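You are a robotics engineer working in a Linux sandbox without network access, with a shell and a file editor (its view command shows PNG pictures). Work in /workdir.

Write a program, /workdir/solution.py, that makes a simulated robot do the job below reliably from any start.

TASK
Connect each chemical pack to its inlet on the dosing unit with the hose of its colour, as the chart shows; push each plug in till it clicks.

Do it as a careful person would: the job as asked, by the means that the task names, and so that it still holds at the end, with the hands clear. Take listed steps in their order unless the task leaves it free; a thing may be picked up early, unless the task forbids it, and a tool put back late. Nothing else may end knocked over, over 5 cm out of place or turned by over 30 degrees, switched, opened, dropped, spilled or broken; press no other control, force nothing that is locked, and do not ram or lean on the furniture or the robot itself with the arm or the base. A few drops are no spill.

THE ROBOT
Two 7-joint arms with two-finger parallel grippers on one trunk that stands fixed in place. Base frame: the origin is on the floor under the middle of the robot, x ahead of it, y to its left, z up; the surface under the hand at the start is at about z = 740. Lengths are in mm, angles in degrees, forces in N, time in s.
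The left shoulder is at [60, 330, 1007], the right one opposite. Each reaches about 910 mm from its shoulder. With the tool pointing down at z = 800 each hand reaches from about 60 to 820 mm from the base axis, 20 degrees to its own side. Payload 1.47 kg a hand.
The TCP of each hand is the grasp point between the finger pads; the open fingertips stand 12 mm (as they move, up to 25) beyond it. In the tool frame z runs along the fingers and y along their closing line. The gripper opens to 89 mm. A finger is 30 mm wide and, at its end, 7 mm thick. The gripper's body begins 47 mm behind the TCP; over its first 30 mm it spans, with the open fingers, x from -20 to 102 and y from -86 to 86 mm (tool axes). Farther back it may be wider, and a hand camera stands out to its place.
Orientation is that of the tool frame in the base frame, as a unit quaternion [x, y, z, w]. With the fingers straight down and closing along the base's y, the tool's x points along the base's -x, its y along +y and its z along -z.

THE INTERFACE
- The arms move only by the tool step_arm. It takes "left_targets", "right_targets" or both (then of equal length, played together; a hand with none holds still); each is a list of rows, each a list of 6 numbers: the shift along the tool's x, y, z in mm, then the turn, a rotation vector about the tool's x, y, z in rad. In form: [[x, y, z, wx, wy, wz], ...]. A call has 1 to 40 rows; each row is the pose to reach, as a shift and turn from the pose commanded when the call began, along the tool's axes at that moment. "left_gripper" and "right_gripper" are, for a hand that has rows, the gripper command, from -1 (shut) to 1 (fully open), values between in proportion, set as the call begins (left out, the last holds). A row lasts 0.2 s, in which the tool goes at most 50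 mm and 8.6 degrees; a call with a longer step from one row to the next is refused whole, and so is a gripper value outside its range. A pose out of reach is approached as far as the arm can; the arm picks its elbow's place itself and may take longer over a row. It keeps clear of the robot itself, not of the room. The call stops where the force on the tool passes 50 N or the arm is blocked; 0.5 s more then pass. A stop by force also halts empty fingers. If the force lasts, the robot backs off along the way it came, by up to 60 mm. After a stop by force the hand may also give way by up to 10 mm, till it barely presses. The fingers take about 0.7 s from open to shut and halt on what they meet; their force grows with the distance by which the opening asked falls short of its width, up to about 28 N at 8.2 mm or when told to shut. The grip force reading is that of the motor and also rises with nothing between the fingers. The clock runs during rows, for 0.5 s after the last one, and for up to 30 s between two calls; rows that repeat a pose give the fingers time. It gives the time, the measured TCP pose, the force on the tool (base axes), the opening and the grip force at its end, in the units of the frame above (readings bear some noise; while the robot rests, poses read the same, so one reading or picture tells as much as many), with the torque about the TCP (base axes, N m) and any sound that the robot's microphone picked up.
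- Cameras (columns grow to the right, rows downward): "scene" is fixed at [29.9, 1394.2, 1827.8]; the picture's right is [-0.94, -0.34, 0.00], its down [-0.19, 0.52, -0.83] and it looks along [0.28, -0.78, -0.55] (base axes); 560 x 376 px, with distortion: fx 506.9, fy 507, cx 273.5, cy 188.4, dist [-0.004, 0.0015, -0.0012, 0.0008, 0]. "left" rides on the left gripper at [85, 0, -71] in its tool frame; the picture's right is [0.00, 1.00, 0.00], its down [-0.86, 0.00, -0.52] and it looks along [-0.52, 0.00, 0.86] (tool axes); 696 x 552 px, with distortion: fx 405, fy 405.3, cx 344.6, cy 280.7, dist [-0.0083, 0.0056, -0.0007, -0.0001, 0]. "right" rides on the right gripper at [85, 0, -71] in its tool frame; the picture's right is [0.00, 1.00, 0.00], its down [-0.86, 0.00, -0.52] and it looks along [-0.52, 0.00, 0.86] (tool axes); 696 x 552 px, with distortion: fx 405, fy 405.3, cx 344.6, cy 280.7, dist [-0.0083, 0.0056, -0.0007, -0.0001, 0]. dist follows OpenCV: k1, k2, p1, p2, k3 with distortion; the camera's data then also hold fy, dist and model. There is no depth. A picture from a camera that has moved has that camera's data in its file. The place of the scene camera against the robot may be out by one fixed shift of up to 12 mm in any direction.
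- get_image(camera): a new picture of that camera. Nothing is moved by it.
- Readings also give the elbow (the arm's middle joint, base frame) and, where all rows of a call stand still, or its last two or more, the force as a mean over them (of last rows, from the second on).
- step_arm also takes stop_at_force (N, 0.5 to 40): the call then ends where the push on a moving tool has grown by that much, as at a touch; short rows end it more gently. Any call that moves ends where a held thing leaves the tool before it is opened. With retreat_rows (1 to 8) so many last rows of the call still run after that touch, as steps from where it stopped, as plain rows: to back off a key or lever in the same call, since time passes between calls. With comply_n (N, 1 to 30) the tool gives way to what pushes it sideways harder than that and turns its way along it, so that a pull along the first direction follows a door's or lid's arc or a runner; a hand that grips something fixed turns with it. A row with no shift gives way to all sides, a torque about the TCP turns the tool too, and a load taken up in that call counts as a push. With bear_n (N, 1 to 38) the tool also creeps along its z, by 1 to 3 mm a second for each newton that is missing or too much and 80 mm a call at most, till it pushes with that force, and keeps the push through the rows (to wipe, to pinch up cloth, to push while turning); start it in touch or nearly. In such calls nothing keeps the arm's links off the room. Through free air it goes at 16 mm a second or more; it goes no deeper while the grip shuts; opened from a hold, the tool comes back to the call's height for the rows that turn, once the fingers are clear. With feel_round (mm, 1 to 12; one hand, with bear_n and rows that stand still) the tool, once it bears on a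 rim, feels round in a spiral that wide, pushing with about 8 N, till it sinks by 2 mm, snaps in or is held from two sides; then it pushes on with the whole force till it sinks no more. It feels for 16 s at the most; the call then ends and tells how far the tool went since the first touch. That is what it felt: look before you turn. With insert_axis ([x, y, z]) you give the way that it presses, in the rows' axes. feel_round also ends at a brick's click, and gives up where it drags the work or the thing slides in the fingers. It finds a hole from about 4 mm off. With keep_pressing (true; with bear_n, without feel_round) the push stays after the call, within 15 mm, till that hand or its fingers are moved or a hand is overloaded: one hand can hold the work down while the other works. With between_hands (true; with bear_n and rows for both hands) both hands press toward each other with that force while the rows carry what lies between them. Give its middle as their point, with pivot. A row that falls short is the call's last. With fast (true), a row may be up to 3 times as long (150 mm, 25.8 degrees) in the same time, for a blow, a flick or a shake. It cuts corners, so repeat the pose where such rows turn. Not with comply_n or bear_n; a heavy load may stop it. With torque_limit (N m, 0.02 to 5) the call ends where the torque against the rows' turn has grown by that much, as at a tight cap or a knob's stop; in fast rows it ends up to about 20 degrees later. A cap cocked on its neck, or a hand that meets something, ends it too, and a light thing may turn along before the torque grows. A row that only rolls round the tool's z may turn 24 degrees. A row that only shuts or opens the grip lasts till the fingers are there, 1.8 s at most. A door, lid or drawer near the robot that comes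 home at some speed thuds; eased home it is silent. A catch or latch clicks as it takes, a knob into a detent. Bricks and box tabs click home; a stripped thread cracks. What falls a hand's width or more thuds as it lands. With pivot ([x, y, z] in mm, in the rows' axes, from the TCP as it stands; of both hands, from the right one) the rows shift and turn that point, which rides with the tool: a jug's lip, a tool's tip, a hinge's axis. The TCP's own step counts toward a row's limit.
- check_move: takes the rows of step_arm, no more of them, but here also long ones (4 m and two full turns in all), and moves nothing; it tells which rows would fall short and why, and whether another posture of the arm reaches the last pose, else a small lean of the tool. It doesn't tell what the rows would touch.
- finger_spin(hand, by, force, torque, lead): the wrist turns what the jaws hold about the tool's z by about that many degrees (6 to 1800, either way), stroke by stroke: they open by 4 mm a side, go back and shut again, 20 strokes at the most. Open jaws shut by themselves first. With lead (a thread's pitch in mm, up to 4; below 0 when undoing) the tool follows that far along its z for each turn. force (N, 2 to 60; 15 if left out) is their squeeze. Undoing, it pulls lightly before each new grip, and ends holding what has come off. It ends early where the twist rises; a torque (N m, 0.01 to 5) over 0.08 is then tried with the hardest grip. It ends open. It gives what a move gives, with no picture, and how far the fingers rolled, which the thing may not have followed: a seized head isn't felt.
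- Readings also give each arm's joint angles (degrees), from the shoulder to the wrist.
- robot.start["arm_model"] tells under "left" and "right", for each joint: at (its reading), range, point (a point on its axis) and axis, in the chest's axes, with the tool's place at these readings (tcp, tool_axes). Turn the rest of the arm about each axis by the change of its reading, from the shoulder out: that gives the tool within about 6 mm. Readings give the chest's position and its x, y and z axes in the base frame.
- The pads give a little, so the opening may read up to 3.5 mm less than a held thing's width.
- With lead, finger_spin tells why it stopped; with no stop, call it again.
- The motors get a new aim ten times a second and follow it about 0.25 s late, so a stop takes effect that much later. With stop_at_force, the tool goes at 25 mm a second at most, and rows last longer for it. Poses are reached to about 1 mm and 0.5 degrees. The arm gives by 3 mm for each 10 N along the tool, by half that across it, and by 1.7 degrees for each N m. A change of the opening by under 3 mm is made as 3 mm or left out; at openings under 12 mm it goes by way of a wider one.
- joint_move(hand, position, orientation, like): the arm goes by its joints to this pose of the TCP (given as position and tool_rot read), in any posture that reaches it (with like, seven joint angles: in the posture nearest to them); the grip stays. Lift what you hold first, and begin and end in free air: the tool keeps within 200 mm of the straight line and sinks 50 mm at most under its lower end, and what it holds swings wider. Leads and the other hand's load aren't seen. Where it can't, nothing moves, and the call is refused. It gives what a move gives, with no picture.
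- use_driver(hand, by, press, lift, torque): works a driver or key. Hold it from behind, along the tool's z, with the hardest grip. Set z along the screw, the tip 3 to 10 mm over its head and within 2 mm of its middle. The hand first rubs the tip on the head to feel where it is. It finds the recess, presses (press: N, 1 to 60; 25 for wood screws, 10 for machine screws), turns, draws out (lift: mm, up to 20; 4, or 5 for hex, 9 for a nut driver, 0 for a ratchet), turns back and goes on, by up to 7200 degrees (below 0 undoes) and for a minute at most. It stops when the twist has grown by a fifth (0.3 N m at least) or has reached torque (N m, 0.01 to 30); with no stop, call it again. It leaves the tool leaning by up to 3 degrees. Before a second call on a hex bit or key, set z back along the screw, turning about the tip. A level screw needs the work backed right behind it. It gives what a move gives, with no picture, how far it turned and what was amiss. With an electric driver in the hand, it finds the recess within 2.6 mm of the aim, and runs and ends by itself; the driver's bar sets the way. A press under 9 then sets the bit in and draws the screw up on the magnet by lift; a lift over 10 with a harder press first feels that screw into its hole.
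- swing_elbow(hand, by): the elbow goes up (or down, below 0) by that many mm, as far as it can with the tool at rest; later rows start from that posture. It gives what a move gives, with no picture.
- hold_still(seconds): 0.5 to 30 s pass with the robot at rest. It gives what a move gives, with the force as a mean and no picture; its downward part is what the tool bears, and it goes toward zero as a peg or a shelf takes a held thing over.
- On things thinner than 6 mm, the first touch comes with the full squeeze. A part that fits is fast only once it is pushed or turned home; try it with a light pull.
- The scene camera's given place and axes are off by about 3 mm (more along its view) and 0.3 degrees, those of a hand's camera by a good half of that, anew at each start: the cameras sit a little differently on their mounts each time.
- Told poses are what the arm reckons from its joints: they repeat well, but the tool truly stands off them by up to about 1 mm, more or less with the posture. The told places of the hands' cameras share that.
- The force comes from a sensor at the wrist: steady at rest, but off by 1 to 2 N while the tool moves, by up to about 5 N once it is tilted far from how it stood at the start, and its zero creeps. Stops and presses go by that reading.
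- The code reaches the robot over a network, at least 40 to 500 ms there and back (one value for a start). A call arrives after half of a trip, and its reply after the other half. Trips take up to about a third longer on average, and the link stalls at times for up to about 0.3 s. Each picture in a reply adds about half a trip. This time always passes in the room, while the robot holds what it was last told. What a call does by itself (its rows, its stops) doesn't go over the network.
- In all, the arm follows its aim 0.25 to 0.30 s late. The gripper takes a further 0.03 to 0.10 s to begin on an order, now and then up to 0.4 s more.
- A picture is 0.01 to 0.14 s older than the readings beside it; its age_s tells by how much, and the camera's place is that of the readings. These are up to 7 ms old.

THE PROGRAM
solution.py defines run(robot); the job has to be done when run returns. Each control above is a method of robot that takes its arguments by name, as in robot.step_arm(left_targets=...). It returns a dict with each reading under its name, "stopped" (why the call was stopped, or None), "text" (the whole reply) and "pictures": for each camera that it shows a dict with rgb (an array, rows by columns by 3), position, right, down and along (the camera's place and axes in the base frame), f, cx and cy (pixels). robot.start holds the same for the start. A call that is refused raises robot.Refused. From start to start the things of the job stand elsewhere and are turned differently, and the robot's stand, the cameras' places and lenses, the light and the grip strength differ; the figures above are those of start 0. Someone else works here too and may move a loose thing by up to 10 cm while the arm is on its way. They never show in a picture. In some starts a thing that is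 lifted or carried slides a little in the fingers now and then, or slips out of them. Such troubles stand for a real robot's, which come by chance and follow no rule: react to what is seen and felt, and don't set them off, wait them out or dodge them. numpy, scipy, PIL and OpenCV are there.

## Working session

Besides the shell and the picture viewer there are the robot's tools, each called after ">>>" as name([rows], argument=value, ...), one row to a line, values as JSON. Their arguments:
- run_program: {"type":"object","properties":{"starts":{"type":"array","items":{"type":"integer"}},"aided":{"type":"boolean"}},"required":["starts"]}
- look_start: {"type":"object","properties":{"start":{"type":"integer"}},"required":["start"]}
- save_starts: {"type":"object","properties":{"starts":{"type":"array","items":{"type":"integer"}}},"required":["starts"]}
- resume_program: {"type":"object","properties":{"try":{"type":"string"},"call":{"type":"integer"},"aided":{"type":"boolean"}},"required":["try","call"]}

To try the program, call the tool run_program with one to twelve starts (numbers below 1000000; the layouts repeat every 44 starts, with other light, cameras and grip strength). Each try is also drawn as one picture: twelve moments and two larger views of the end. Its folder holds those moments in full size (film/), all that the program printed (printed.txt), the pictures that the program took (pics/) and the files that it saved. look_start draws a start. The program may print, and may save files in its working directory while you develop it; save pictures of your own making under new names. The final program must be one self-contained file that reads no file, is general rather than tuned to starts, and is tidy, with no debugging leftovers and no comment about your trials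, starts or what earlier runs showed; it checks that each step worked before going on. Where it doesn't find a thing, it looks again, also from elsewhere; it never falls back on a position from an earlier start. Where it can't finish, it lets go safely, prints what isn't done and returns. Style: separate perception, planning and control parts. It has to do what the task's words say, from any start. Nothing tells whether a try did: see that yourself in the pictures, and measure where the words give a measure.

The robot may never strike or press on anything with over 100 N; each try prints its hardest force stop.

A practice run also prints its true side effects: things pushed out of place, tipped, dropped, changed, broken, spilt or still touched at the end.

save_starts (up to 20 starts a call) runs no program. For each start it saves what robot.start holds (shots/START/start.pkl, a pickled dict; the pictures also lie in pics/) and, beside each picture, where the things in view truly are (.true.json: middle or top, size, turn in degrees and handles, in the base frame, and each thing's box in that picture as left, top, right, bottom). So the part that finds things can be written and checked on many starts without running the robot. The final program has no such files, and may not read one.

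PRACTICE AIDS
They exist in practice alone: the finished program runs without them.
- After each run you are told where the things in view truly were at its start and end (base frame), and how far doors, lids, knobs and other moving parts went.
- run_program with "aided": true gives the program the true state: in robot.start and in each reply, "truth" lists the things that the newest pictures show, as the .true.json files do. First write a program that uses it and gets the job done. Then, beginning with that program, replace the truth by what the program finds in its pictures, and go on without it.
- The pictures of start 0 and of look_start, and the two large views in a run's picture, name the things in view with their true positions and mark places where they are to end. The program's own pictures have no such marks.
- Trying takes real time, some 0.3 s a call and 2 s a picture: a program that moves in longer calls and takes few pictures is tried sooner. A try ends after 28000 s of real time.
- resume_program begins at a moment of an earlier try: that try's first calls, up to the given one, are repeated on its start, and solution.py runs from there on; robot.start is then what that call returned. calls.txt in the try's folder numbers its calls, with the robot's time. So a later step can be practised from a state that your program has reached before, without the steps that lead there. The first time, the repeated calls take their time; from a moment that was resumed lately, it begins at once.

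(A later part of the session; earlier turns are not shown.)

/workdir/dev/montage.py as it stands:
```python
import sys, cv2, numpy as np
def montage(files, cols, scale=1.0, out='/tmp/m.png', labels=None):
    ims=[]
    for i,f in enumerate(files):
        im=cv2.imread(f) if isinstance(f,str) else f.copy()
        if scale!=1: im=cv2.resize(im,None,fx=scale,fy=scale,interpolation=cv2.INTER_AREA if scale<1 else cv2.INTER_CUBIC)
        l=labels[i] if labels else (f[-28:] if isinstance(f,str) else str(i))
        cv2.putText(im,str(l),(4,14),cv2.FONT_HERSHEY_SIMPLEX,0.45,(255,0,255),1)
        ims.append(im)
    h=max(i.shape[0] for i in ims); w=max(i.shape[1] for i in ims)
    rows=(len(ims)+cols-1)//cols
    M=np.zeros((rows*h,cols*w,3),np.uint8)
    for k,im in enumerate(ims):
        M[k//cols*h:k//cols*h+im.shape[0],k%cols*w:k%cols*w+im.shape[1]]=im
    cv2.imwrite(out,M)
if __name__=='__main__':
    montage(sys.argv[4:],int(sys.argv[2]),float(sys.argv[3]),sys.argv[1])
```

View /tmp/m1.png

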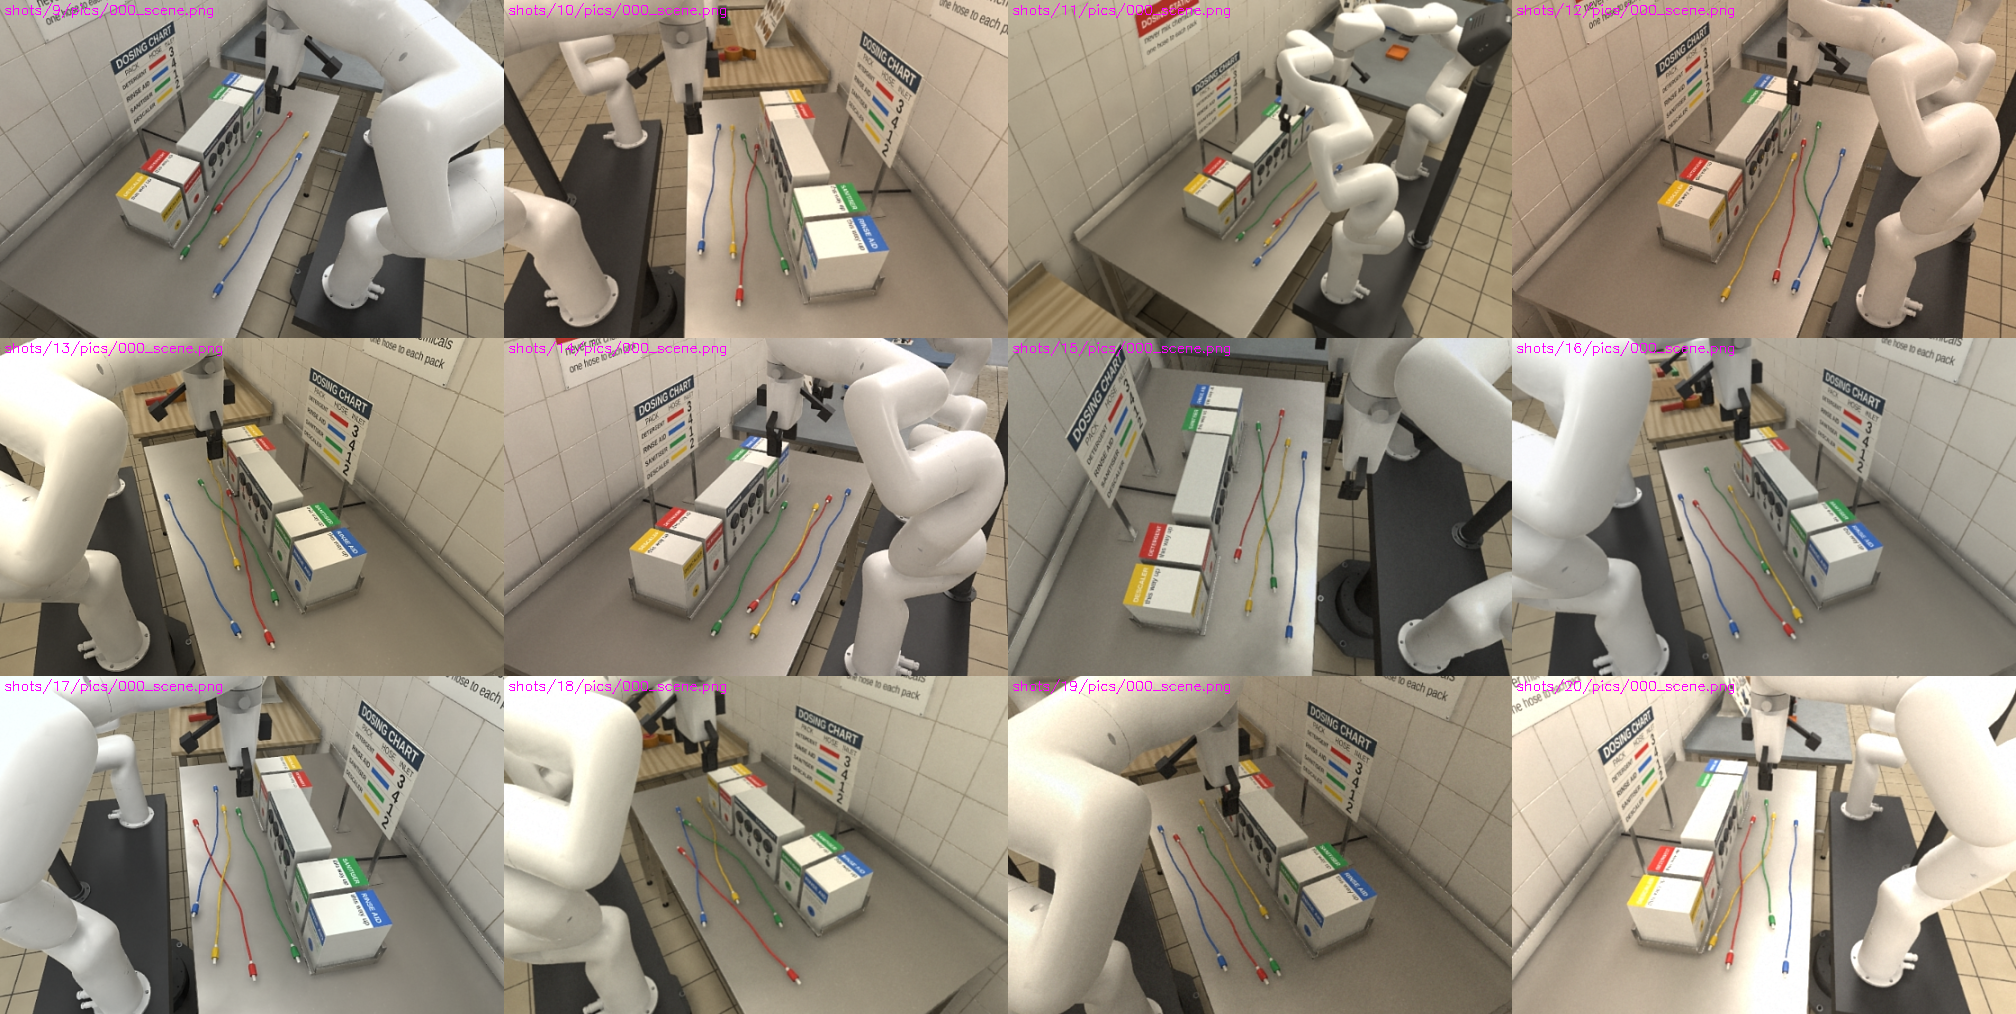

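View /tmp/m2.png

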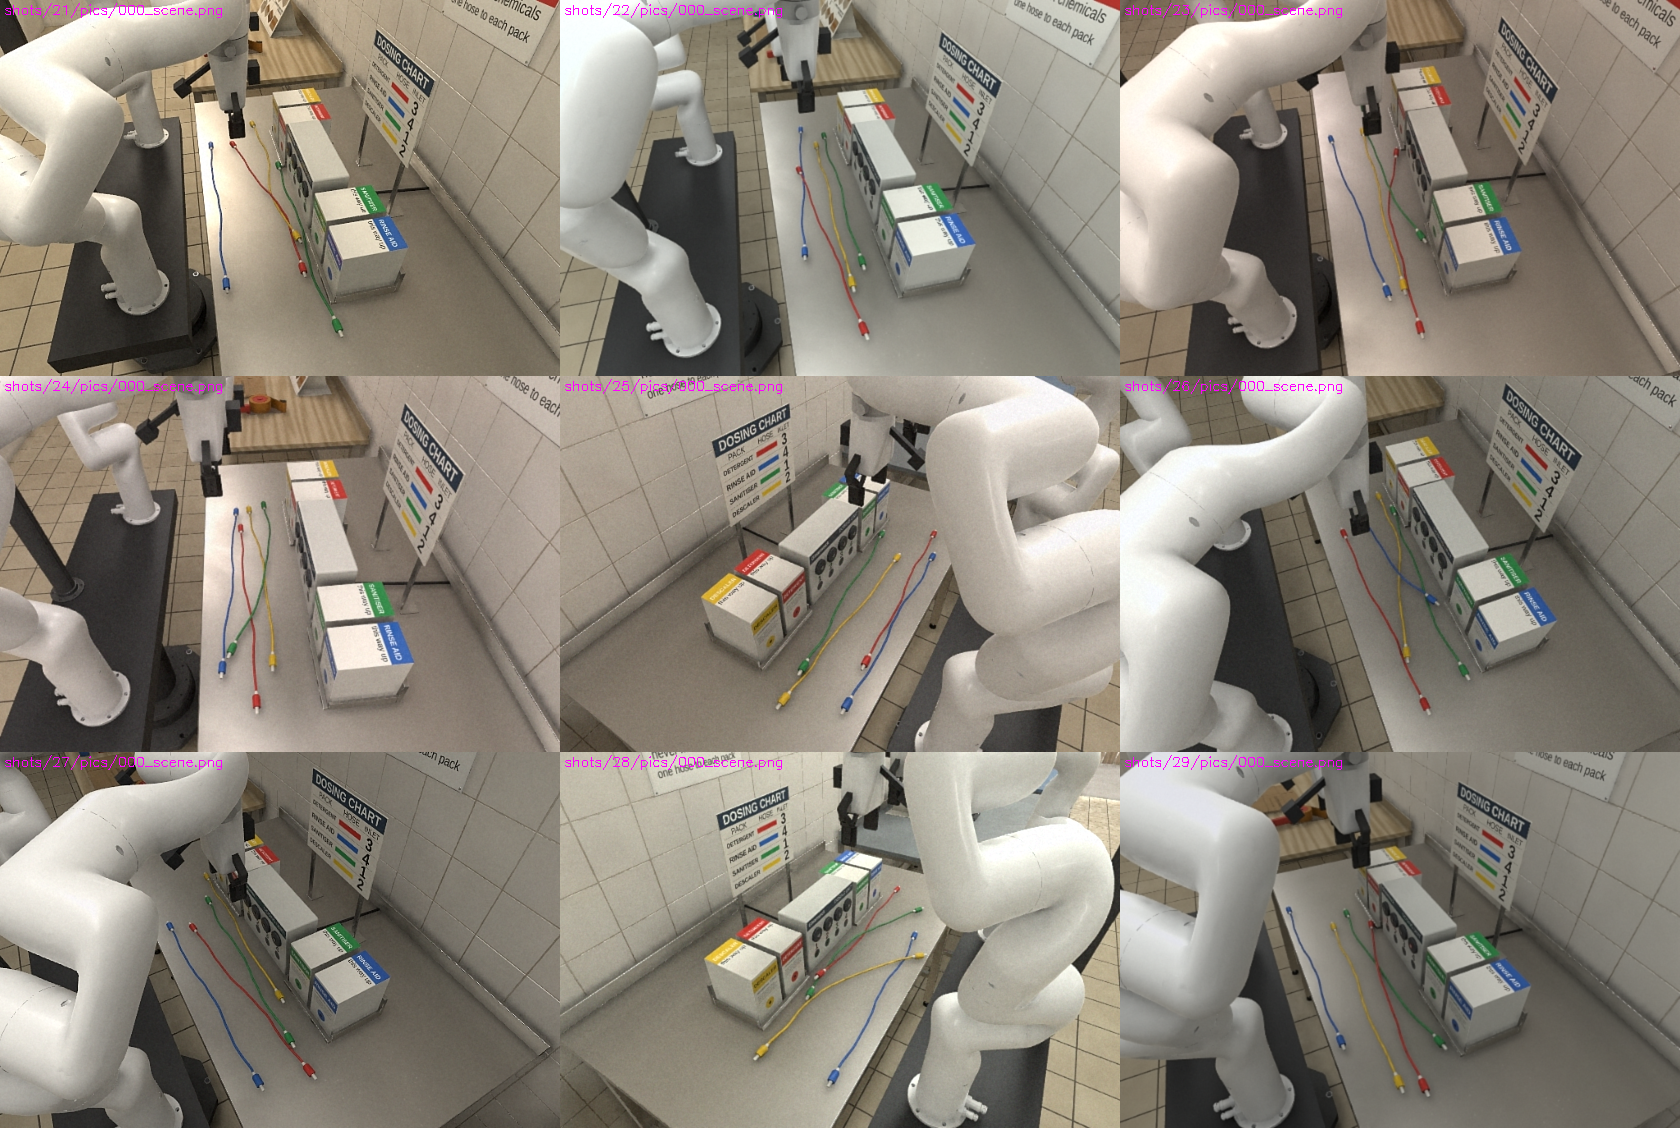

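```bash
cd /workdir; python3 - <<'E'
import json,pickle,numpy as np
for s in range(30):
    th={}
    for c in ('scene','left','right'):
        for t in json.load(open(f'shots/{s}/pics/000_{c}.true.json'))['things']:
            th[(t['name'],tuple(t['centre']))]=t
    if s==3:
        for k in th:
            if 'pack' in k[0]: print(th[k])
    print(s,[(k[0][:3],*map(int,k[1]),th[k]['yaw']) for k in sorted(th) if 'pack' in k[0]])
E
python3 dev/montage.py /tmp/m2.png 1 2 shots/3/pics/000_left.png
```

```text
0 []
1 [('des', 635, 275, 825, -90.0), ('det', 635, 165, 825, -90.0), ('san', 635, -245, 825, -90.0)]
2 [('rin', 635, -255, 825, -90.0), ('san', 635, -145, 825, -90.0)]
{'name': 'detergent pack', 'centre': [585.0, 215.0, 825.0], 'size': [95.0, 150.0, 170.0], 'yaw': -90.0, 'tilt': 0, 'foot_top_z': [740.0, 910.0], 'box': [561, 237, 699, 414]}
{'name': 'sanitiser pack', 'centre': [585.0, -195.0, 825.0], 'size': [95.0, 150.0, 170.0], 'yaw': -90.0, 'tilt': 0, 'foot_top_z': [740.0, 910.0], 'box': [212, 237, 323, 415]}
{'name': 'descaler pack', 'centre': [585.0, 325.0, 825.0], 'size': [95.0, 150.0, 170.0], 'yaw': -90.0, 'tilt': 0, 'foot_top_z': [740.0, 910.0], 'box': [639, 236, 699, 414]}
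{'name': 'rinse aid pack', 'centre': [585.0, -305.0, 825.0], 'size': [95.0, 150.0, 170.0], 'yaw': -90.0, 'tilt': 0, 'foot_top_z': [740.0, 910.0], 'box': [97, 237, 238, 415]}
3 [('des', 585, 325, 825, -90.0), ('det', 585, 215, 825, -90.0), ('rin', 585, -305, 825, -90.0), ('san', 585, -195, 825, -90.0)]
4 []
5 [('des', 585, 325, 825, -90.0), ('det', 585, 215, 825, -90.0), ('rin', 585, -305, 825, -90.0), ('san', 585, -195, 825, -90.0)]
6 [('des', 585, 375, 825, -90.0), ('det', 585, 265, 825, -90.0), ('san', 585, -145, 825, -90.0)]
7 []
8 [('des', 585, 325, 825, -90.0), ('det', 585, 215, 825, -90.0), ('rin', 585, -305, 825, -90.0), ('san', 585, -195, 825, -90.0)]
9 [('san', 635, -145, 825, -90.0)]
10 [('des', 635, 275, 825, -90.0), ('det', 635, 165, 825, -90.0), ('san', 635, -245, 825, -90.0)]
11 [('det', 585, 215, 825, -90.0), ('rin', 585, -305, 825, -90.0), ('san', 585, -195, 825, -90.0)]
12 [('det', 585, 215, 825, -90.0), ('rin', 585, -305, 825, -90.0), ('san', 585, -195, 825, -90.0)]
13 [('des', 585, 275, 825, -90.0), ('det', 585, 165, 825, -90.0), ('rin', 585, -355, 825, -90.0), ('san', 585, -245, 825, -90.0)]
14 [('des', 585, 325, 825, -90.0), ('det', 585, 215, 825, -90.0), ('rin', 585, -305, 825, -90.0), ('san', 585, -195, 825, -90.0)]
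15 [('san', 685, -195, 825, -90.0)]
16 [('des', 585, 325, 825, -90.0), ('det', 585, 215, 825, -90.0), ('san', 585, -195, 825, -90.0)]
17 [('det', 585, 215, 825, -90.0), ('rin', 585, -305, 825, -90.0), ('san', 585, -195, 825, -90.0)]
18 [('det', 635, 165, 825, -90.0)]
19 [('det', 585, 215, 825, -90.0), ('rin', 585, -305, 825, -90.0), ('san', 585, -195, 825, -90.0)]
20 [('des', 585, 325, 825, -90.0), ('det', 585, 215, 825, -90.0), ('san', 585, -195, 825, -90.0)]
21 [('des', 585, 225, 825, -90.0), ('det', 585, 115, 825, -90.0), ('rin', 585, -405, 825, -90.0), ('san', 585, -295, 825, -90.0)]
22 [('des', 635, 325, 825, -90.0), ('det', 635, 215, 825, -90.0)]
23 [('det', 585, 215, 825, -90.0)]
24 [('des', 635, 275, 825, -90.0), ('det', 635, 165, 825, -90.0)]
25 [('des', 585, 325, 825, -90.0), ('det', 585, 215, 825, -90.0), ('rin', 585, -305, 825, -90.0), ('san', 585, -195, 825, -90.0)]
26 []
27 [('det', 585, 215, 825, -90.0), ('rin', 585, -305, 825, -90.0), ('san', 585, -195, 825, -90.0)]
28 [('det', 585, 215, 825, -90.0)]
29 [('des', 585, 275, 825, -90.0), ('det', 585, 165, 825, -90.0)]
```

View /tmp/m2.png

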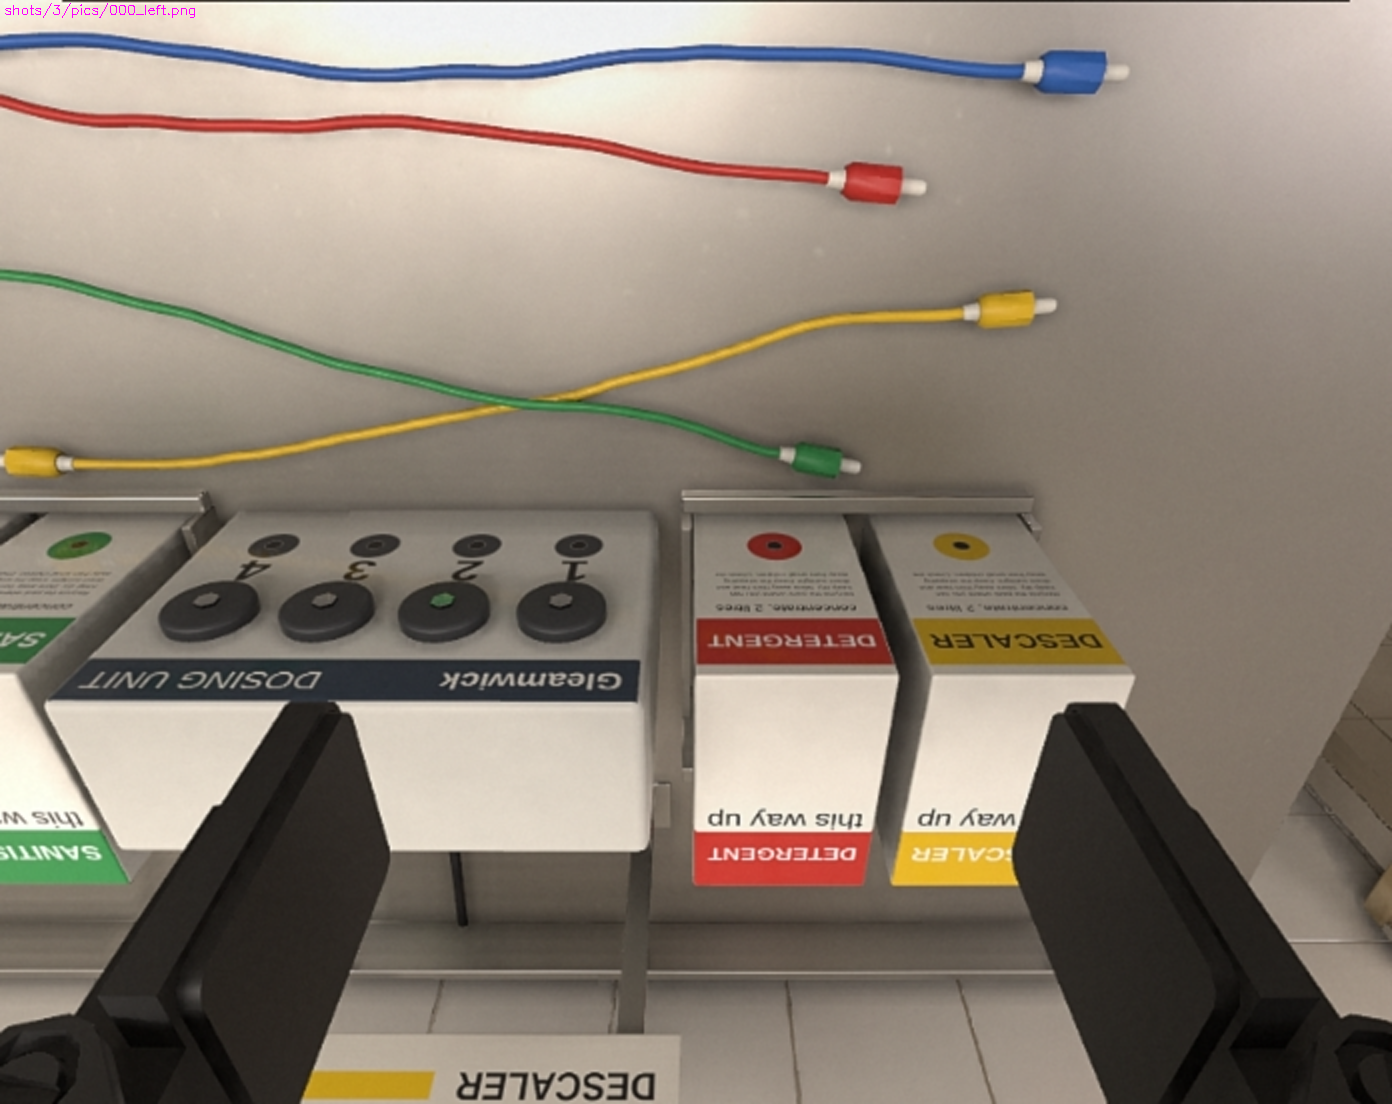

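>>> look_start(start=5)

```text
t: 0.0
left_position: [366.5, 137.5, 1158.5]
left_tool_rot: [-0.001, 1.0, 0.0, 0.0]
left_wrist_force: [0.0, 0.0, 0.0]
left_ft_torque: [0.0, 0.0, 0.0]
left_opening: 88.7
left_grasp_force: 0.1
left_joint angles: [52.5, -20.6, -15.3, 105.1, -5.4, 94.8, -142.3]
left_elbow: [37.1, 382.9, 1299.2]
right_position: [363.0, -145.8, 1142.4]
right_tool_rot: [-0.002, 1.0, 0.0, 0.0]
right_wrist_force: [0.0, 0.0, 0.0]
right_ft_torque: [0.0, 0.0, 0.0]
right_opening: 88.7
right_grasp_force: 0.0
right_joint angles: [62.3, -24.3, -22.7, 109.4, -9.2, 93.2, -139.3]
right_elbow: [42.1, -407.1, 1294.1]
chest position: [0.2, 0.2, 1006.9]
chest axes: [[1.0, 0.0004, 0.0], [-0.0004, 1.0, 0.0], [0.0, 0.0, 1.0]]
pictures: runs/003_start5/pics/000_scene.png, runs/003_start5/pics/000_right.png, runs/003_start5/pics/000_left.png
```

```bash
cd /workdir; cat > dev/base.py <<'E'
import numpy as np, cv2, pickle, time
from scipy.spatial.transform import Rotation as Rot

def tool_rot(yaw, tilt):
    t=np.radians(tilt)
    R=np.array([[-np.cos(t),0,np.sin(t)],[0,1,0],[-np.sin(t),0,-np.cos(t)]])
    return Rot.from_euler('z',yaw,degrees=True).as_matrix()@R

class Arms:
    def __init__(s,robot):
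        s.r=robot; s.last=robot.start; s.n=0
        s.cmd={h:s.pose(h) for h in('left','right')}
    def pose(s,h):
        return np.array(s.last[h+'_position'],float),Rot.from_quat(s.last[h+'_tool_rot']).as_matrix()
    def rows(s,h,p,R,step=40,turn=7,n=None):
        p0,R0=s.cmd[h]
        d=R0.T@(np.array(p,float)-p0); w=Rot.from_matrix(R0.T@R).as_rotvec()
        n=n or max(1,int(np.ceil(max(np.linalg.norm(d)/step,np.degrees(np.linalg.norm(w))/turn))))
        return [list(map(float,np.r_[d,w]*k/n)) for k in range(1,n+1)]
    def move(s,h,p,R,grip=None,step=40,turn=7,hold=0,**kw):
        rows=s.rows(h,p,R,step,turn); rows+= [rows[-1]]*hold
        a={h+'_targets':rows}
        if grip is not None: a[h+'_gripper']=grip/89*2-1
        t=time.time()
        s.last=s.r.step_arm(**a,**kw)
        s.cmd[h]=(np.array(p,float),R) if not s.last['stopped'] else s.pose(h)
        q,Q=s.pose(h)
        print(h,'->',np.round(p,1),'got',q,'err deg %.2f'%np.degrees(Rot.from_matrix(Q.T@R).magnitude()),'stop',s.last['stopped'],'open',s.last[h+'_opening'],'F',s.last[h+'_wrist_force'],'J',s.last[h+'_joint angles'],'pics',list(s.last.get('pictures',{})),'t',s.last['t'],'wall %.1f'%(time.time()-t))
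        return s.last
    def pic(s,c,name):
        r=s.r.get_image(camera=c); p=r['pictures'][c]
        pickle.dump((p,{k:v for k,v in s.last.items() if k!='pictures'}),open(name+'.pkl','wb'))
        cv2.imwrite(name+'.png',p['rgb'][...,::-1])
        return p
E
cat > dev/e1.py <<'E'
def run(robot):
    import os; print(os.getcwd(), os.listdir('.'))
    A=Arms(robot)
    r=A.move('right',[330,-250,1100],tool_rot(0,0))
    print(r['text'])
    A.move('left',[380,60,1150],tool_rot(0,55)); A.pic('left','chart')
    A.move('left',[380,60,930],tool_rot(0,35)); A.pic('left','front1')
    A.move('left',[430,40,850],tool_rot(0,30)); A.pic('left','front2')
    A.move('left',[430,260,850],tool_rot(0,30)); A.pic('left','front3')
    A.move('left',[330,100,950],tool_rot(0,0),grip=18,hold=3); A.pic('left','closed')
    A.move('right',[330,-200,950],tool_rot(90,55)); A.pic('right','side1'); A.pic('scene','sc1')
    A.move('left',[330,100,950],tool_rot(90,0)); A.pic('right','side2')
    A.move('left',[330,100,950],tool_rot(90,0),grip=89,hold=3); A.pic('right','side3')
    A.move('left',[330,100,950],tool_rot(90,0),grip=40,hold=3); A.pic('right','side4')
    print(robot.check_move(left_targets=A.rows('left',[480,-90,800],tool_rot(0,25),n=3))['text'])
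    print(robot.check_move(left_targets=A.rows('left',[480,-200,800],tool_rot(-90,25),n=3)))
E
cat dev/base.py dev/e1.py > solution.py
```

```text
(no output)
```

>>> run_program(starts=[3], aided=true)

```text
start 3: the program ran to its end; ended at 22 s after 22 calls; force stops 0; side effects: none; picture: runs/004_start3/film.png
truly, at the start (base frame, mm): red hose middle [294.0, -31.0, 744.0]; red hose plug middle [320.0, 260.0, 749.0], turned 86.0 degrees; red hose plug middle [267.0, -323.0, 749.0], turned 15.0 degrees; blue hose middle [266.0, 57.0, 744.0]; blue hose plug middle [271.0, 350.0, 749.0], turned 170.0 degrees; blue hose plug middle [262.0, -236.0, 749.0], turned 16.0 degrees; green hose middle [410.0, -42.0, 745.0]; green hose plug middle [474.0, 244.0, 749.0], turned -109.0 degrees; green hose plug middle [359.0, -329.0, 749.0], turned 16.0 degrees; yellow hose middle [438.0, 53.0, 744.0]; yellow hose plug middle [383.0, 341.0, 749.0], turned 75.0 degrees; yellow hose plug middle [475.0, -236.0, 749.0], turned 3.0 degrees; detergent pack middle [585.0, 215.0, 825.0], turned -90.0 degrees; sanitiser pack middle [585.0, -195.0, 825.0], turned -90.0 degrees; descaler pack middle [585.0, 325.0, 825.0], turned -90.0 degrees; rinse aid pack middle [585.0, -305.0, 825.0], turned -90.0 degrees
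truly, at the end (base frame, mm): red hose middle [294.0, -31.0, 744.0]; red hose plug middle [320.0, 260.0, 749.0], turned 86.0 degrees; red hose plug middle [267.0, -323.0, 749.0], turned 15.0 degrees; blue hose middle [266.0, 57.0, 744.0]; blue hose plug middle [271.0, 350.0, 749.0], turned 170.0 degrees; blue hose plug middle [262.0, -236.0, 749.0], turned 16.0 degrees; green hose middle [410.0, -42.0, 745.0]; green hose plug middle [474.0, 244.0, 749.0], turned -109.0 degrees; yellow hose middle [438.0, 53.0, 744.0]; yellow hose plug middle [383.0, 341.0, 749.0], turned 75.0 degrees; yellow hose plug middle [475.0, -236.0, 749.0], turned 3.0 degrees; detergent pack middle [585.0, 215.0, 825.0], turned -90.0 degrees; sanitiser pack middle [585.0, -195.0, 825.0], turned -90.0 degrees; rinse aid pack middle [585.0, -305.0, 825.0], turned -90.0 degrees; descaler pack middle [585.0, 325.0, 825.0], turned -90.0 degrees
all short': 'row 3 (row 3: joint 7 at its end (1 is at the shoulder); short by 18.0 mm and 9.0 degrees; another posture of the arm reaches the last pose)', 'truth': [{'name': 'red hose', 'centre': [294.0, -31.0, 744.0], 'corners': [[269.0, -300.0, 749.0], [269.0, -300.0, 749.0], [318.0, 238.0, 749.0], [318.0, 238.0, 749.0]], 'top_z': 749.0}, {'name': 'red hose plug', 'centre': [320.0, 260.0, 749.0], 'size': [18.0, 18.0, 50.0], 'yaw': 86.0, 'tilt': 90, 'foot_top_z': [740.0, 758.0]}, {'name': 'red hose plug', 'centre': [267.0, -323.0, 749.0], 'size': [18.0, 18.0, 50.0], 'yaw': 15.0, 'tilt': 90, 'foot_top_z': [740.0, 758.0]}, {'name': 'blue hose', 'centre': [266.0, 57.0, 744.0], 'corners': [[271.0, 327.0, 749.0], [262.0, -213.0, 749.0], [262.0, -213.0, 749.0], [271.0, 327.0, 749.0]], 'top_z': 749.0}, {'name': 'blue hose plug', 'centre': [271.0, 350.0, 749.0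], 'size': [18.0, 18.0, 50.0], 'yaw': 170.0, 'tilt': 90, 'foot_top_z': [740.0, 758.0]}, {'name': 'blue hose plug', 'centre': [262.0, -236.0, 749.0], 'size': [18.0, 18.0, 50.0], 'yaw': 16.0, 'tilt': 90, 'foot_top_z': [740.0, 758.0]}, {'name': 'green hose', 'centre': [410.0, -42.0, 745.0], 'corners': [[361.0, -306.0, 749.0], [361.0, -306.0, 749.0], [469.0, 222.0, 749.0], [469.0, 222.0, 749.0]], 'top_z': 749.0}, {'name': 'green hose plug', 'centre': [474.0, 244.0, 749.0], 'size': [18.0, 18.0, 50.0], 'yaw': -109.0, 'tilt': 90, 'foot_top_z': [740.0, 758.0]}, {'name': 'yellow hose', 'centre': [438.0, 53.0, 744.0], 'corners': [[385.0, 318.0, 749.0], [476.0, -213.0, 749.0], [476.0, -213.0, 749.0], [385.0, 318.0, 749.0]], 'top_z': 749.0}, {'name': 'yellow hose plug', 'centre': [383.0, 341.0, 749.0], 'size': [18.0, 18.0, 50.0], 'yaw': 75.0, 'tilt': 90, 'foot_top_z': [740.0, 758.0]}, {'name': 'yellow hose plug', 'centre': [475.0, -236.0, 749.0], 'size': [18.0, 18.0, 50.0], 'yaw': 3.0, 'tilt': 90, 'foot_top_z': [740.0, 758.0]}, {'name': 'detergent pack', 'centre': [585.0, 215.0, 825.0], 'size': [95.0, 150.0, 170.0], 'yaw': -90.0, 'tilt': 0, 'foot_top_z': [740.0, 910.0]}, {'name': 'sanitiser pack', 'centre': [585.0, -195.0, 825.0], 'size': [95.0, 150.0, 170.0], 'yaw': -90.0, 'tilt': 0, 'foot_top_z': [740.0, 910.0]}, {'name': 'rinse aid pack', 'centre': [585.0, -305.0, 825.0], 'size': [95.0, 150.0, 170.0], 'yaw': -90.0, 'tilt': 0, 'foot_top_z': [740.0, 910.0]}, {'name': 'descaler pack', 'centre': [585.0, 325.0, 825.0], 'size': [95.0, 150.0, 170.0], 'yaw': -90.0, 'tilt': 0, 'foot_top_z': [740.0, 910.0]}], 'pictures': {}}
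```

```bash
cd /workdir; ls -R runs/004_start3 | head -80; cut -c1-600 runs/004_start3/printed.txt; cut -c1-200 runs/004_start3/calls.txt
```

```text
runs/004_start3:
calls.txt
chart.pkl
chart.png
closed.pkl
closed.png
film
film.png
front1.pkl
front1.png
front2.pkl
front2.png
front3.pkl
front3.png
pics
printed.txt
sc1.pkl
sc1.png
side1.pkl
side1.png
side2.pkl
side2.png
side3.pkl
side3.png
side4.pkl
side4.png
solution.py

runs/004_start3/film:
00_0s.png
01_0s.png
02_6s.png
03_6s.png
04_12s.png
05_12s.png
06_15s.png
07_15s.png
08_20s.png
09_20s.png
10_22s.png
11_22s.png

runs/004_start3/pics:
000_left.json
000_left.png
000_right.json
000_right.png
000_scene.json
000_scene.png
003_left.json
003_left.png
006_left.json
006_left.png
008_left.json
008_left.png
010_left.json
010_left.png
013_left.json
013_left.png
015_right.json
015_right.png
016_scene.json
016_scene.png
018_right.json
018_right.png
021_right.json
021_right.png
023_right.json
023_right.png
/workdir/runs/004_start3 ['.link', 'solution.py', 'printed.txt', 'pics']
right -> [ 330 -250 1100] got [ 329.6 -250.4 1099.4] err deg 0.23 stop None open 88.9 F [-0.4, 0.1, -0.3] J [46.3, -41.0, -19.0, 127.7, -12.2, 91.5, -148.6] pics [] t 1.4 wall 0.7
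t: 1.4
left_position: [354.9, 166.3, 1136.5]
left_tool_rot: [0.0, 1.0, 0.0, 0.001]
left_wrist_force: [0.1, -0.2, 0.1]
left_ft_torque: [0.04, 0.01, 0.0]
left_opening: 88.9
left_grasp_force: 0.0
left_joint angles: [58.2, -27.9, -20.6, 113.3, -9.5, 92.9, -140.7]
left_elbow: [26.0, 419.0, 1289.2]
right_position: [329.6, -250.4, 1099.4]
right_tool_rot: [0.0, 1.0, 0.002, 0.0]
right_wrist_force: [-0.4, 0.1, -0.3]
right_ft_torque: [0.01, -0.04, -0.01]
right_opening: 88.9
right_grasp_force: 0.1
right_joint angles: [46.3, -41.0, -19.0, 127.7, -12.2, 91.5, -148.6]
right_elbow: [-33.8, -454.1, 1261.1]
right joints allow a turn about the tool's z of: [360.0, -100.0]
chest position: [0.0, 0.2, 1007.2]
chest axes: [[1.0, 0.0, 0.0], [0.0, 1.0, -0.0001], [0.0, 0.0001, 1.0]]
left -> [ 380   60 1150] got [ 379.6   60.2 1150.3] err deg 0.14 stop None open 88.9 F [-0.9, -0.1, 0.5] J [48.3, -36.0, 8.2, 137.6, -50.1, 54.0, -101.5] pics [] t 3.8 wall 1.2
left -> [380  60 930] got [379.4  60.9 929. ] err deg 0.37 stop None open 88.9 F [-0.3, -0.1, 0.0] J [46.1, -18.9, 1.8, 150.9, -49.7, 33.3, -93.3] pics [] t 5.8 wall 0.9
left -> [430  40 850] got [430.2  39.8 849.7] err deg 0.26 stop None open 88.9 F [-0.5, -0.2, 0.4] J [41.2, 2.7, -0.4, 141.4, -58.5, 22.8, -86.9] pics [] t 7.1 wall 0.6
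left -> [430 260 850] got [429.5 259.8 849.4] err deg 0.35 stop None open 88.9 F [-0.2, -0.3, 0.4] J [20.7, -14.6, -20.8, 162.1, -76.1, 4.9, -106.2] pics [] t 9.1 wall 0.9
left -> [330 100 950] got [328.9  99.7 950.1] err deg 0.26 stop None open 17.7 F [0.0, 0.0, 0.2] J [64.4, -23.1, -21.9, 140.8, -9.6, 61.1, -131.4] pics [] t 11.7 wall 1.1
right -> [ 330 -200  950] got [ 329.7 -214.8  996.9] err deg 31.45 stop None open 88.9 F [0.0, -0.2, 0.0] J [84.2, -115.8, -54.7, 157.6, -58.0, 87.6, -175.5] pics [] t 14.6 wall 1.5
left -> [330 100 950] got [329.9 100.4 949.8] err deg 0.11 stop None open 17.7 F [0.0, 0.0, 0.3] J [48.0, -21.5, -7.1, 141.0, -2.8, 60.3, -47.3] pics [] t 18.0 wall 1.5
left -> [330 100 950] got [329.9 100.4 949.9] err deg 0.23 stop None open 88.9 F [-0.1, 0.0, 0.2] J [48.0, -21.5, -7.1, 141.0, -2.8, 60.3, -47.3] pics [] t 20.2 wall 0.8
left -> [330 100 950] got [329.9 100.4 949.8] err deg 0.23 stop None open 39.5 F [-0.1, -0.1, 0.1] J [48.0, -21.5, -7.1, 141.0, -2.8, 60.3, -47.3] pics [] t 22.1 wall 0.8
every row is in reach
{'stopped': None, 'text': 'left hand would fall short: row 3 (row 3: joint 7 at its end (1 is at the shoulder); short by 18.0 mm and 9.0 degrees; another posture of the arm reaches the last pose)', 'left hand would fall short': 'row 3 (row 3: joint 7 at its end (1 is at the shoulder); short by 18.0 mm and 9.0 degrees; another posture of the arm reaches the last pose)', 'truth': [{'name': 'red hose', 'centre': [294.0, -31.0, 744.0], 'corners': [[269.0, -300.0, 749.0], [269.0, -300.0, 749.0], [318.0, 238.0, 749.0], [318.0, 238.0, 749.0]], 'top_z': 749.0}, {'name': 'red hose plug', 'centre': [320
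1 1.4 s step_arm
2 3.8 s step_arm
3 3.9 s get_image
4 5.8 s step_arm
5 5.8 s get_image
6 7.1 s step_arm
7 7.1 s get_image
8 9.1 s step_arm
9 9.2 s get_image
10 11.7 s step_arm
11 11.8 s get_image
12 14.6 s step_arm
13 14.7 s get_image
14 14.8 s get_image
15 18.0 s step_arm
16 18.1 s get_image
17 20.2 s step_arm
18 20.2 s get_image
19 22.1 s step_arm
20 22.1 s get_image
21 22.2 s check_move
22 22.3 s check_move
```

View /workdir/runs/004_start3/film.png

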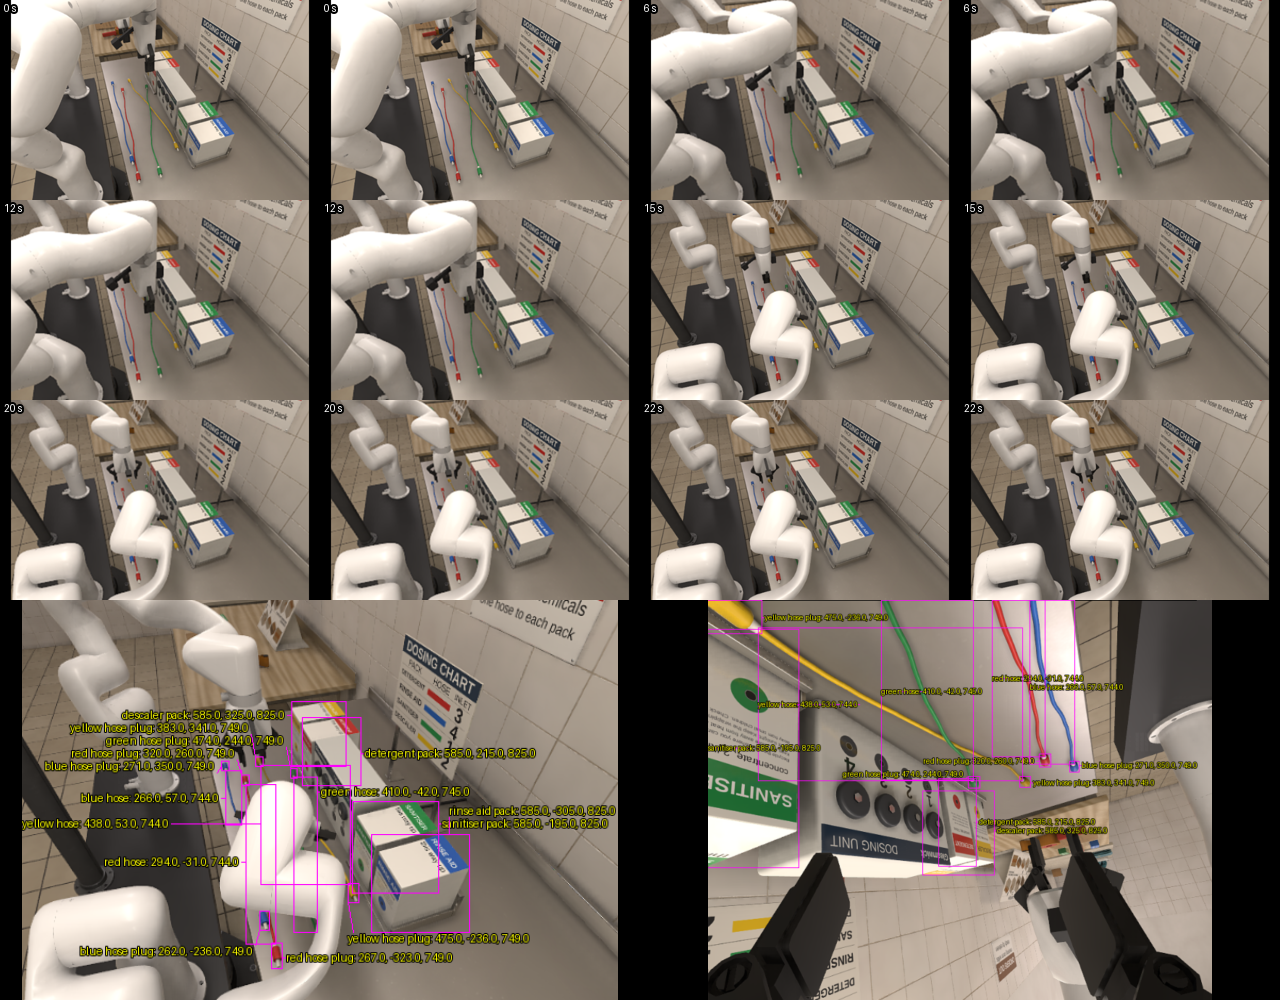

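```bash
cd /workdir/runs/004_start3; python3 ../../dev/montage.py /tmp/m1.png 3 1 chart.png front1.png front2.png front3.png closed.png side2.png
```

```text
(no output)
```

View /tmp/m1.png

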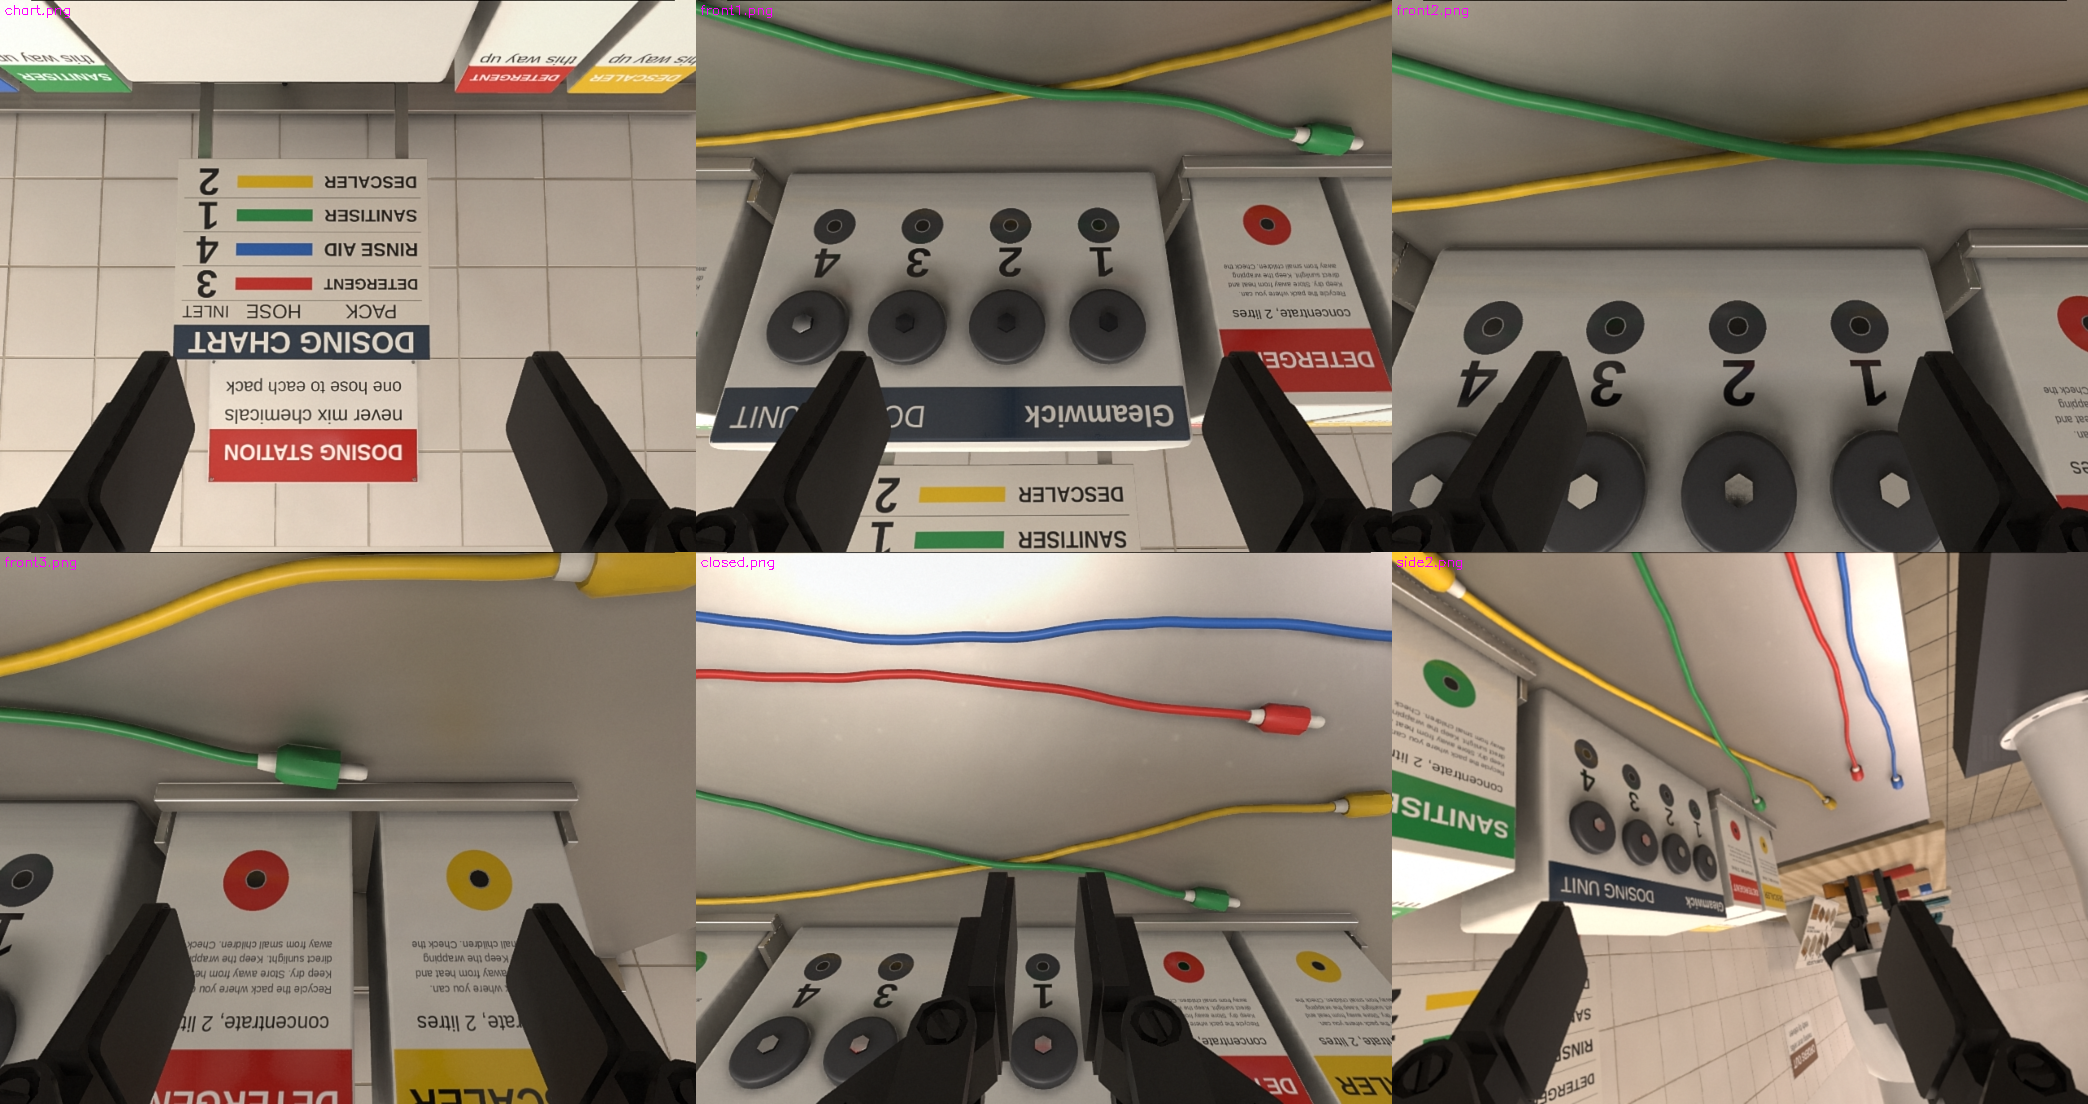

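```bash
cd /workdir/runs/004_start3; cat > ../../dev/geo.py <<'E'
import numpy as np, cv2, pickle, json
def load(f):
    if f.endswith('.pkl'): return pickle.load(open(f,'rb'))[0]
    d=json.load(open(f[:-4]+'.json')); d={k:(np.array(v) if isinstance(v,list) else v) for k,v in d.items()}
    d['rgb']=cv2.imread(f)[...,::-1].copy(); return d
def ray(p,uv):
    K=np.array([[p['f'],0,p['cx']],[0,p['fy'],p['cy']],[0,0,1]])
    n=cv2.undistortPoints(np.array(uv,float).reshape(-1,1,2),K,np.array(p['dist'],float)).reshape(-1,2)
    d=n[:,:1]*p['right']+n[:,1:]*p['down']+p['along']
    return d/np.linalg.norm(d,axis=1,keepdims=True)
def hit(p,uv,ax,val):
    d=ray(p,uv); return p['position']+d*((val-p['position'][ax])/d[:,ax])[:,None]
def tri(obs):
    A=np.zeros((3,3));b=np.zeros(3)
    for p,uv in obs:
        d=ray(p,uv)[0];M=np.eye(3)-np.outer(d,d);A+=M;b+=M@p['position']
    return np.linalg.solve(A,b)
def proj(p,X):
    X=np.atleast_2d(X)-p['position']; c=np.c_[X@p['right'],X@p['down'],X@p['along']]
    K=np.array([[p['f'],0,p['cx']],[0,p['fy'],p['cy']],[0,0,1]])
    return cv2.projectPoints(c,np.zeros(3),np.zeros(3),K,np.array(p['dist'],float))[0].reshape(-1,2)
def ortho(p,ax,val,r0,r1,res=0.5):
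    a=np.arange(r0[0],r0[1],res*np.sign(r0[1]-r0[0]));b=np.arange(r1[0],r1[1],res*np.sign(r1[1]-r1[0]))
    A,B=np.meshgrid(a,b)
    X=np.stack([np.full_like(A,val),A,B],-1) if ax==0 else np.stack([B,A,np.full_like(A,val)],-1)
    uv=proj(p,X.reshape(-1,3)).reshape(*A.shape,2).astype(np.float32)
    return cv2.remap(p['rgb'],uv[...,0],uv[...,1],cv2.INTER_CUBIC)
E
python3 - <<'E'
import sys; sys.path.insert(0,'/workdir/dev')
from geo import *
f1,f2,f3,cl,ch=[load(n+'.pkl') for n in('front1','front2','front3','closed','chart')]
np.set_printoptions(precision=1,suppress=True)
for a,b in zip([(138,225),(226,225),(314,225),(402,225)],[(100,327),(223,326),(345,326),(467,326)]):
    print(tri([(f1,a),(f2,b)]))
print('red',tri([(f1,(571,224)),(f3,(256,327))]),tri([(cl,(487,414)),(f3,(256,327))]))
print('yel',tri([(cl,(622,414)),(f3,(479,327))]))
print('pump',tri([(f1,(310,323)),(f2,(347,489))]))
print('chart', tri([(f1,(308,495)),(ch,(237,181))]),tri([(f1,(224,495)),(ch,(312,181))]),tri([(f1,(308,495)),(ch,(312,181))]))
print('rail',hit(f3,[(158,232),(158,246),(158,258)],2,740),hit(f3,[(158,232),(158,246),(158,258)],2,760))
o=[ortho(f1,0,511,(380,-160),(940,730)),ortho(f3,0,511,(380,-160),(940,730))]
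cv2.imwrite('/tmp/m1.png',np.vstack(o)[...,::-1])
c=f3['rgb'][170:280,230:400]; c2=cl['rgb'][130:200,530:650]
cv2.imwrite('/tmp/m2.png',np.vstack([cv2.resize(c,(1190,770),interpolation=cv2.INTER_CUBIC),cv2.resize(c2,(1190,694),interpolation=cv2.INTER_CUBIC)])[...,::-1])
E
```

```text
[502.5 -78.6 793.3]
[505.9 -20.3 791.6]
[506.7  39.6 791.5]
[506.9  99.8 791.8]
red [507.2 215.7 791.7] [510.8 215.6 791.4]
yel [513.7 329.  790.2]
pump [500.5  39.8 863.3]
chart [656.2  -7.7 983.1] [653.1  -6.3 981. ] [740.9  21.1 971.8]
rail [[499.2 159.1 740. ]
 [512.8 153.6 740. ]
 [525.7 148.4 740. ]] [[471.2 174.8 760. ]
 [482.6 170.2 760. ]
 [493.5 165.8 760. ]]
```

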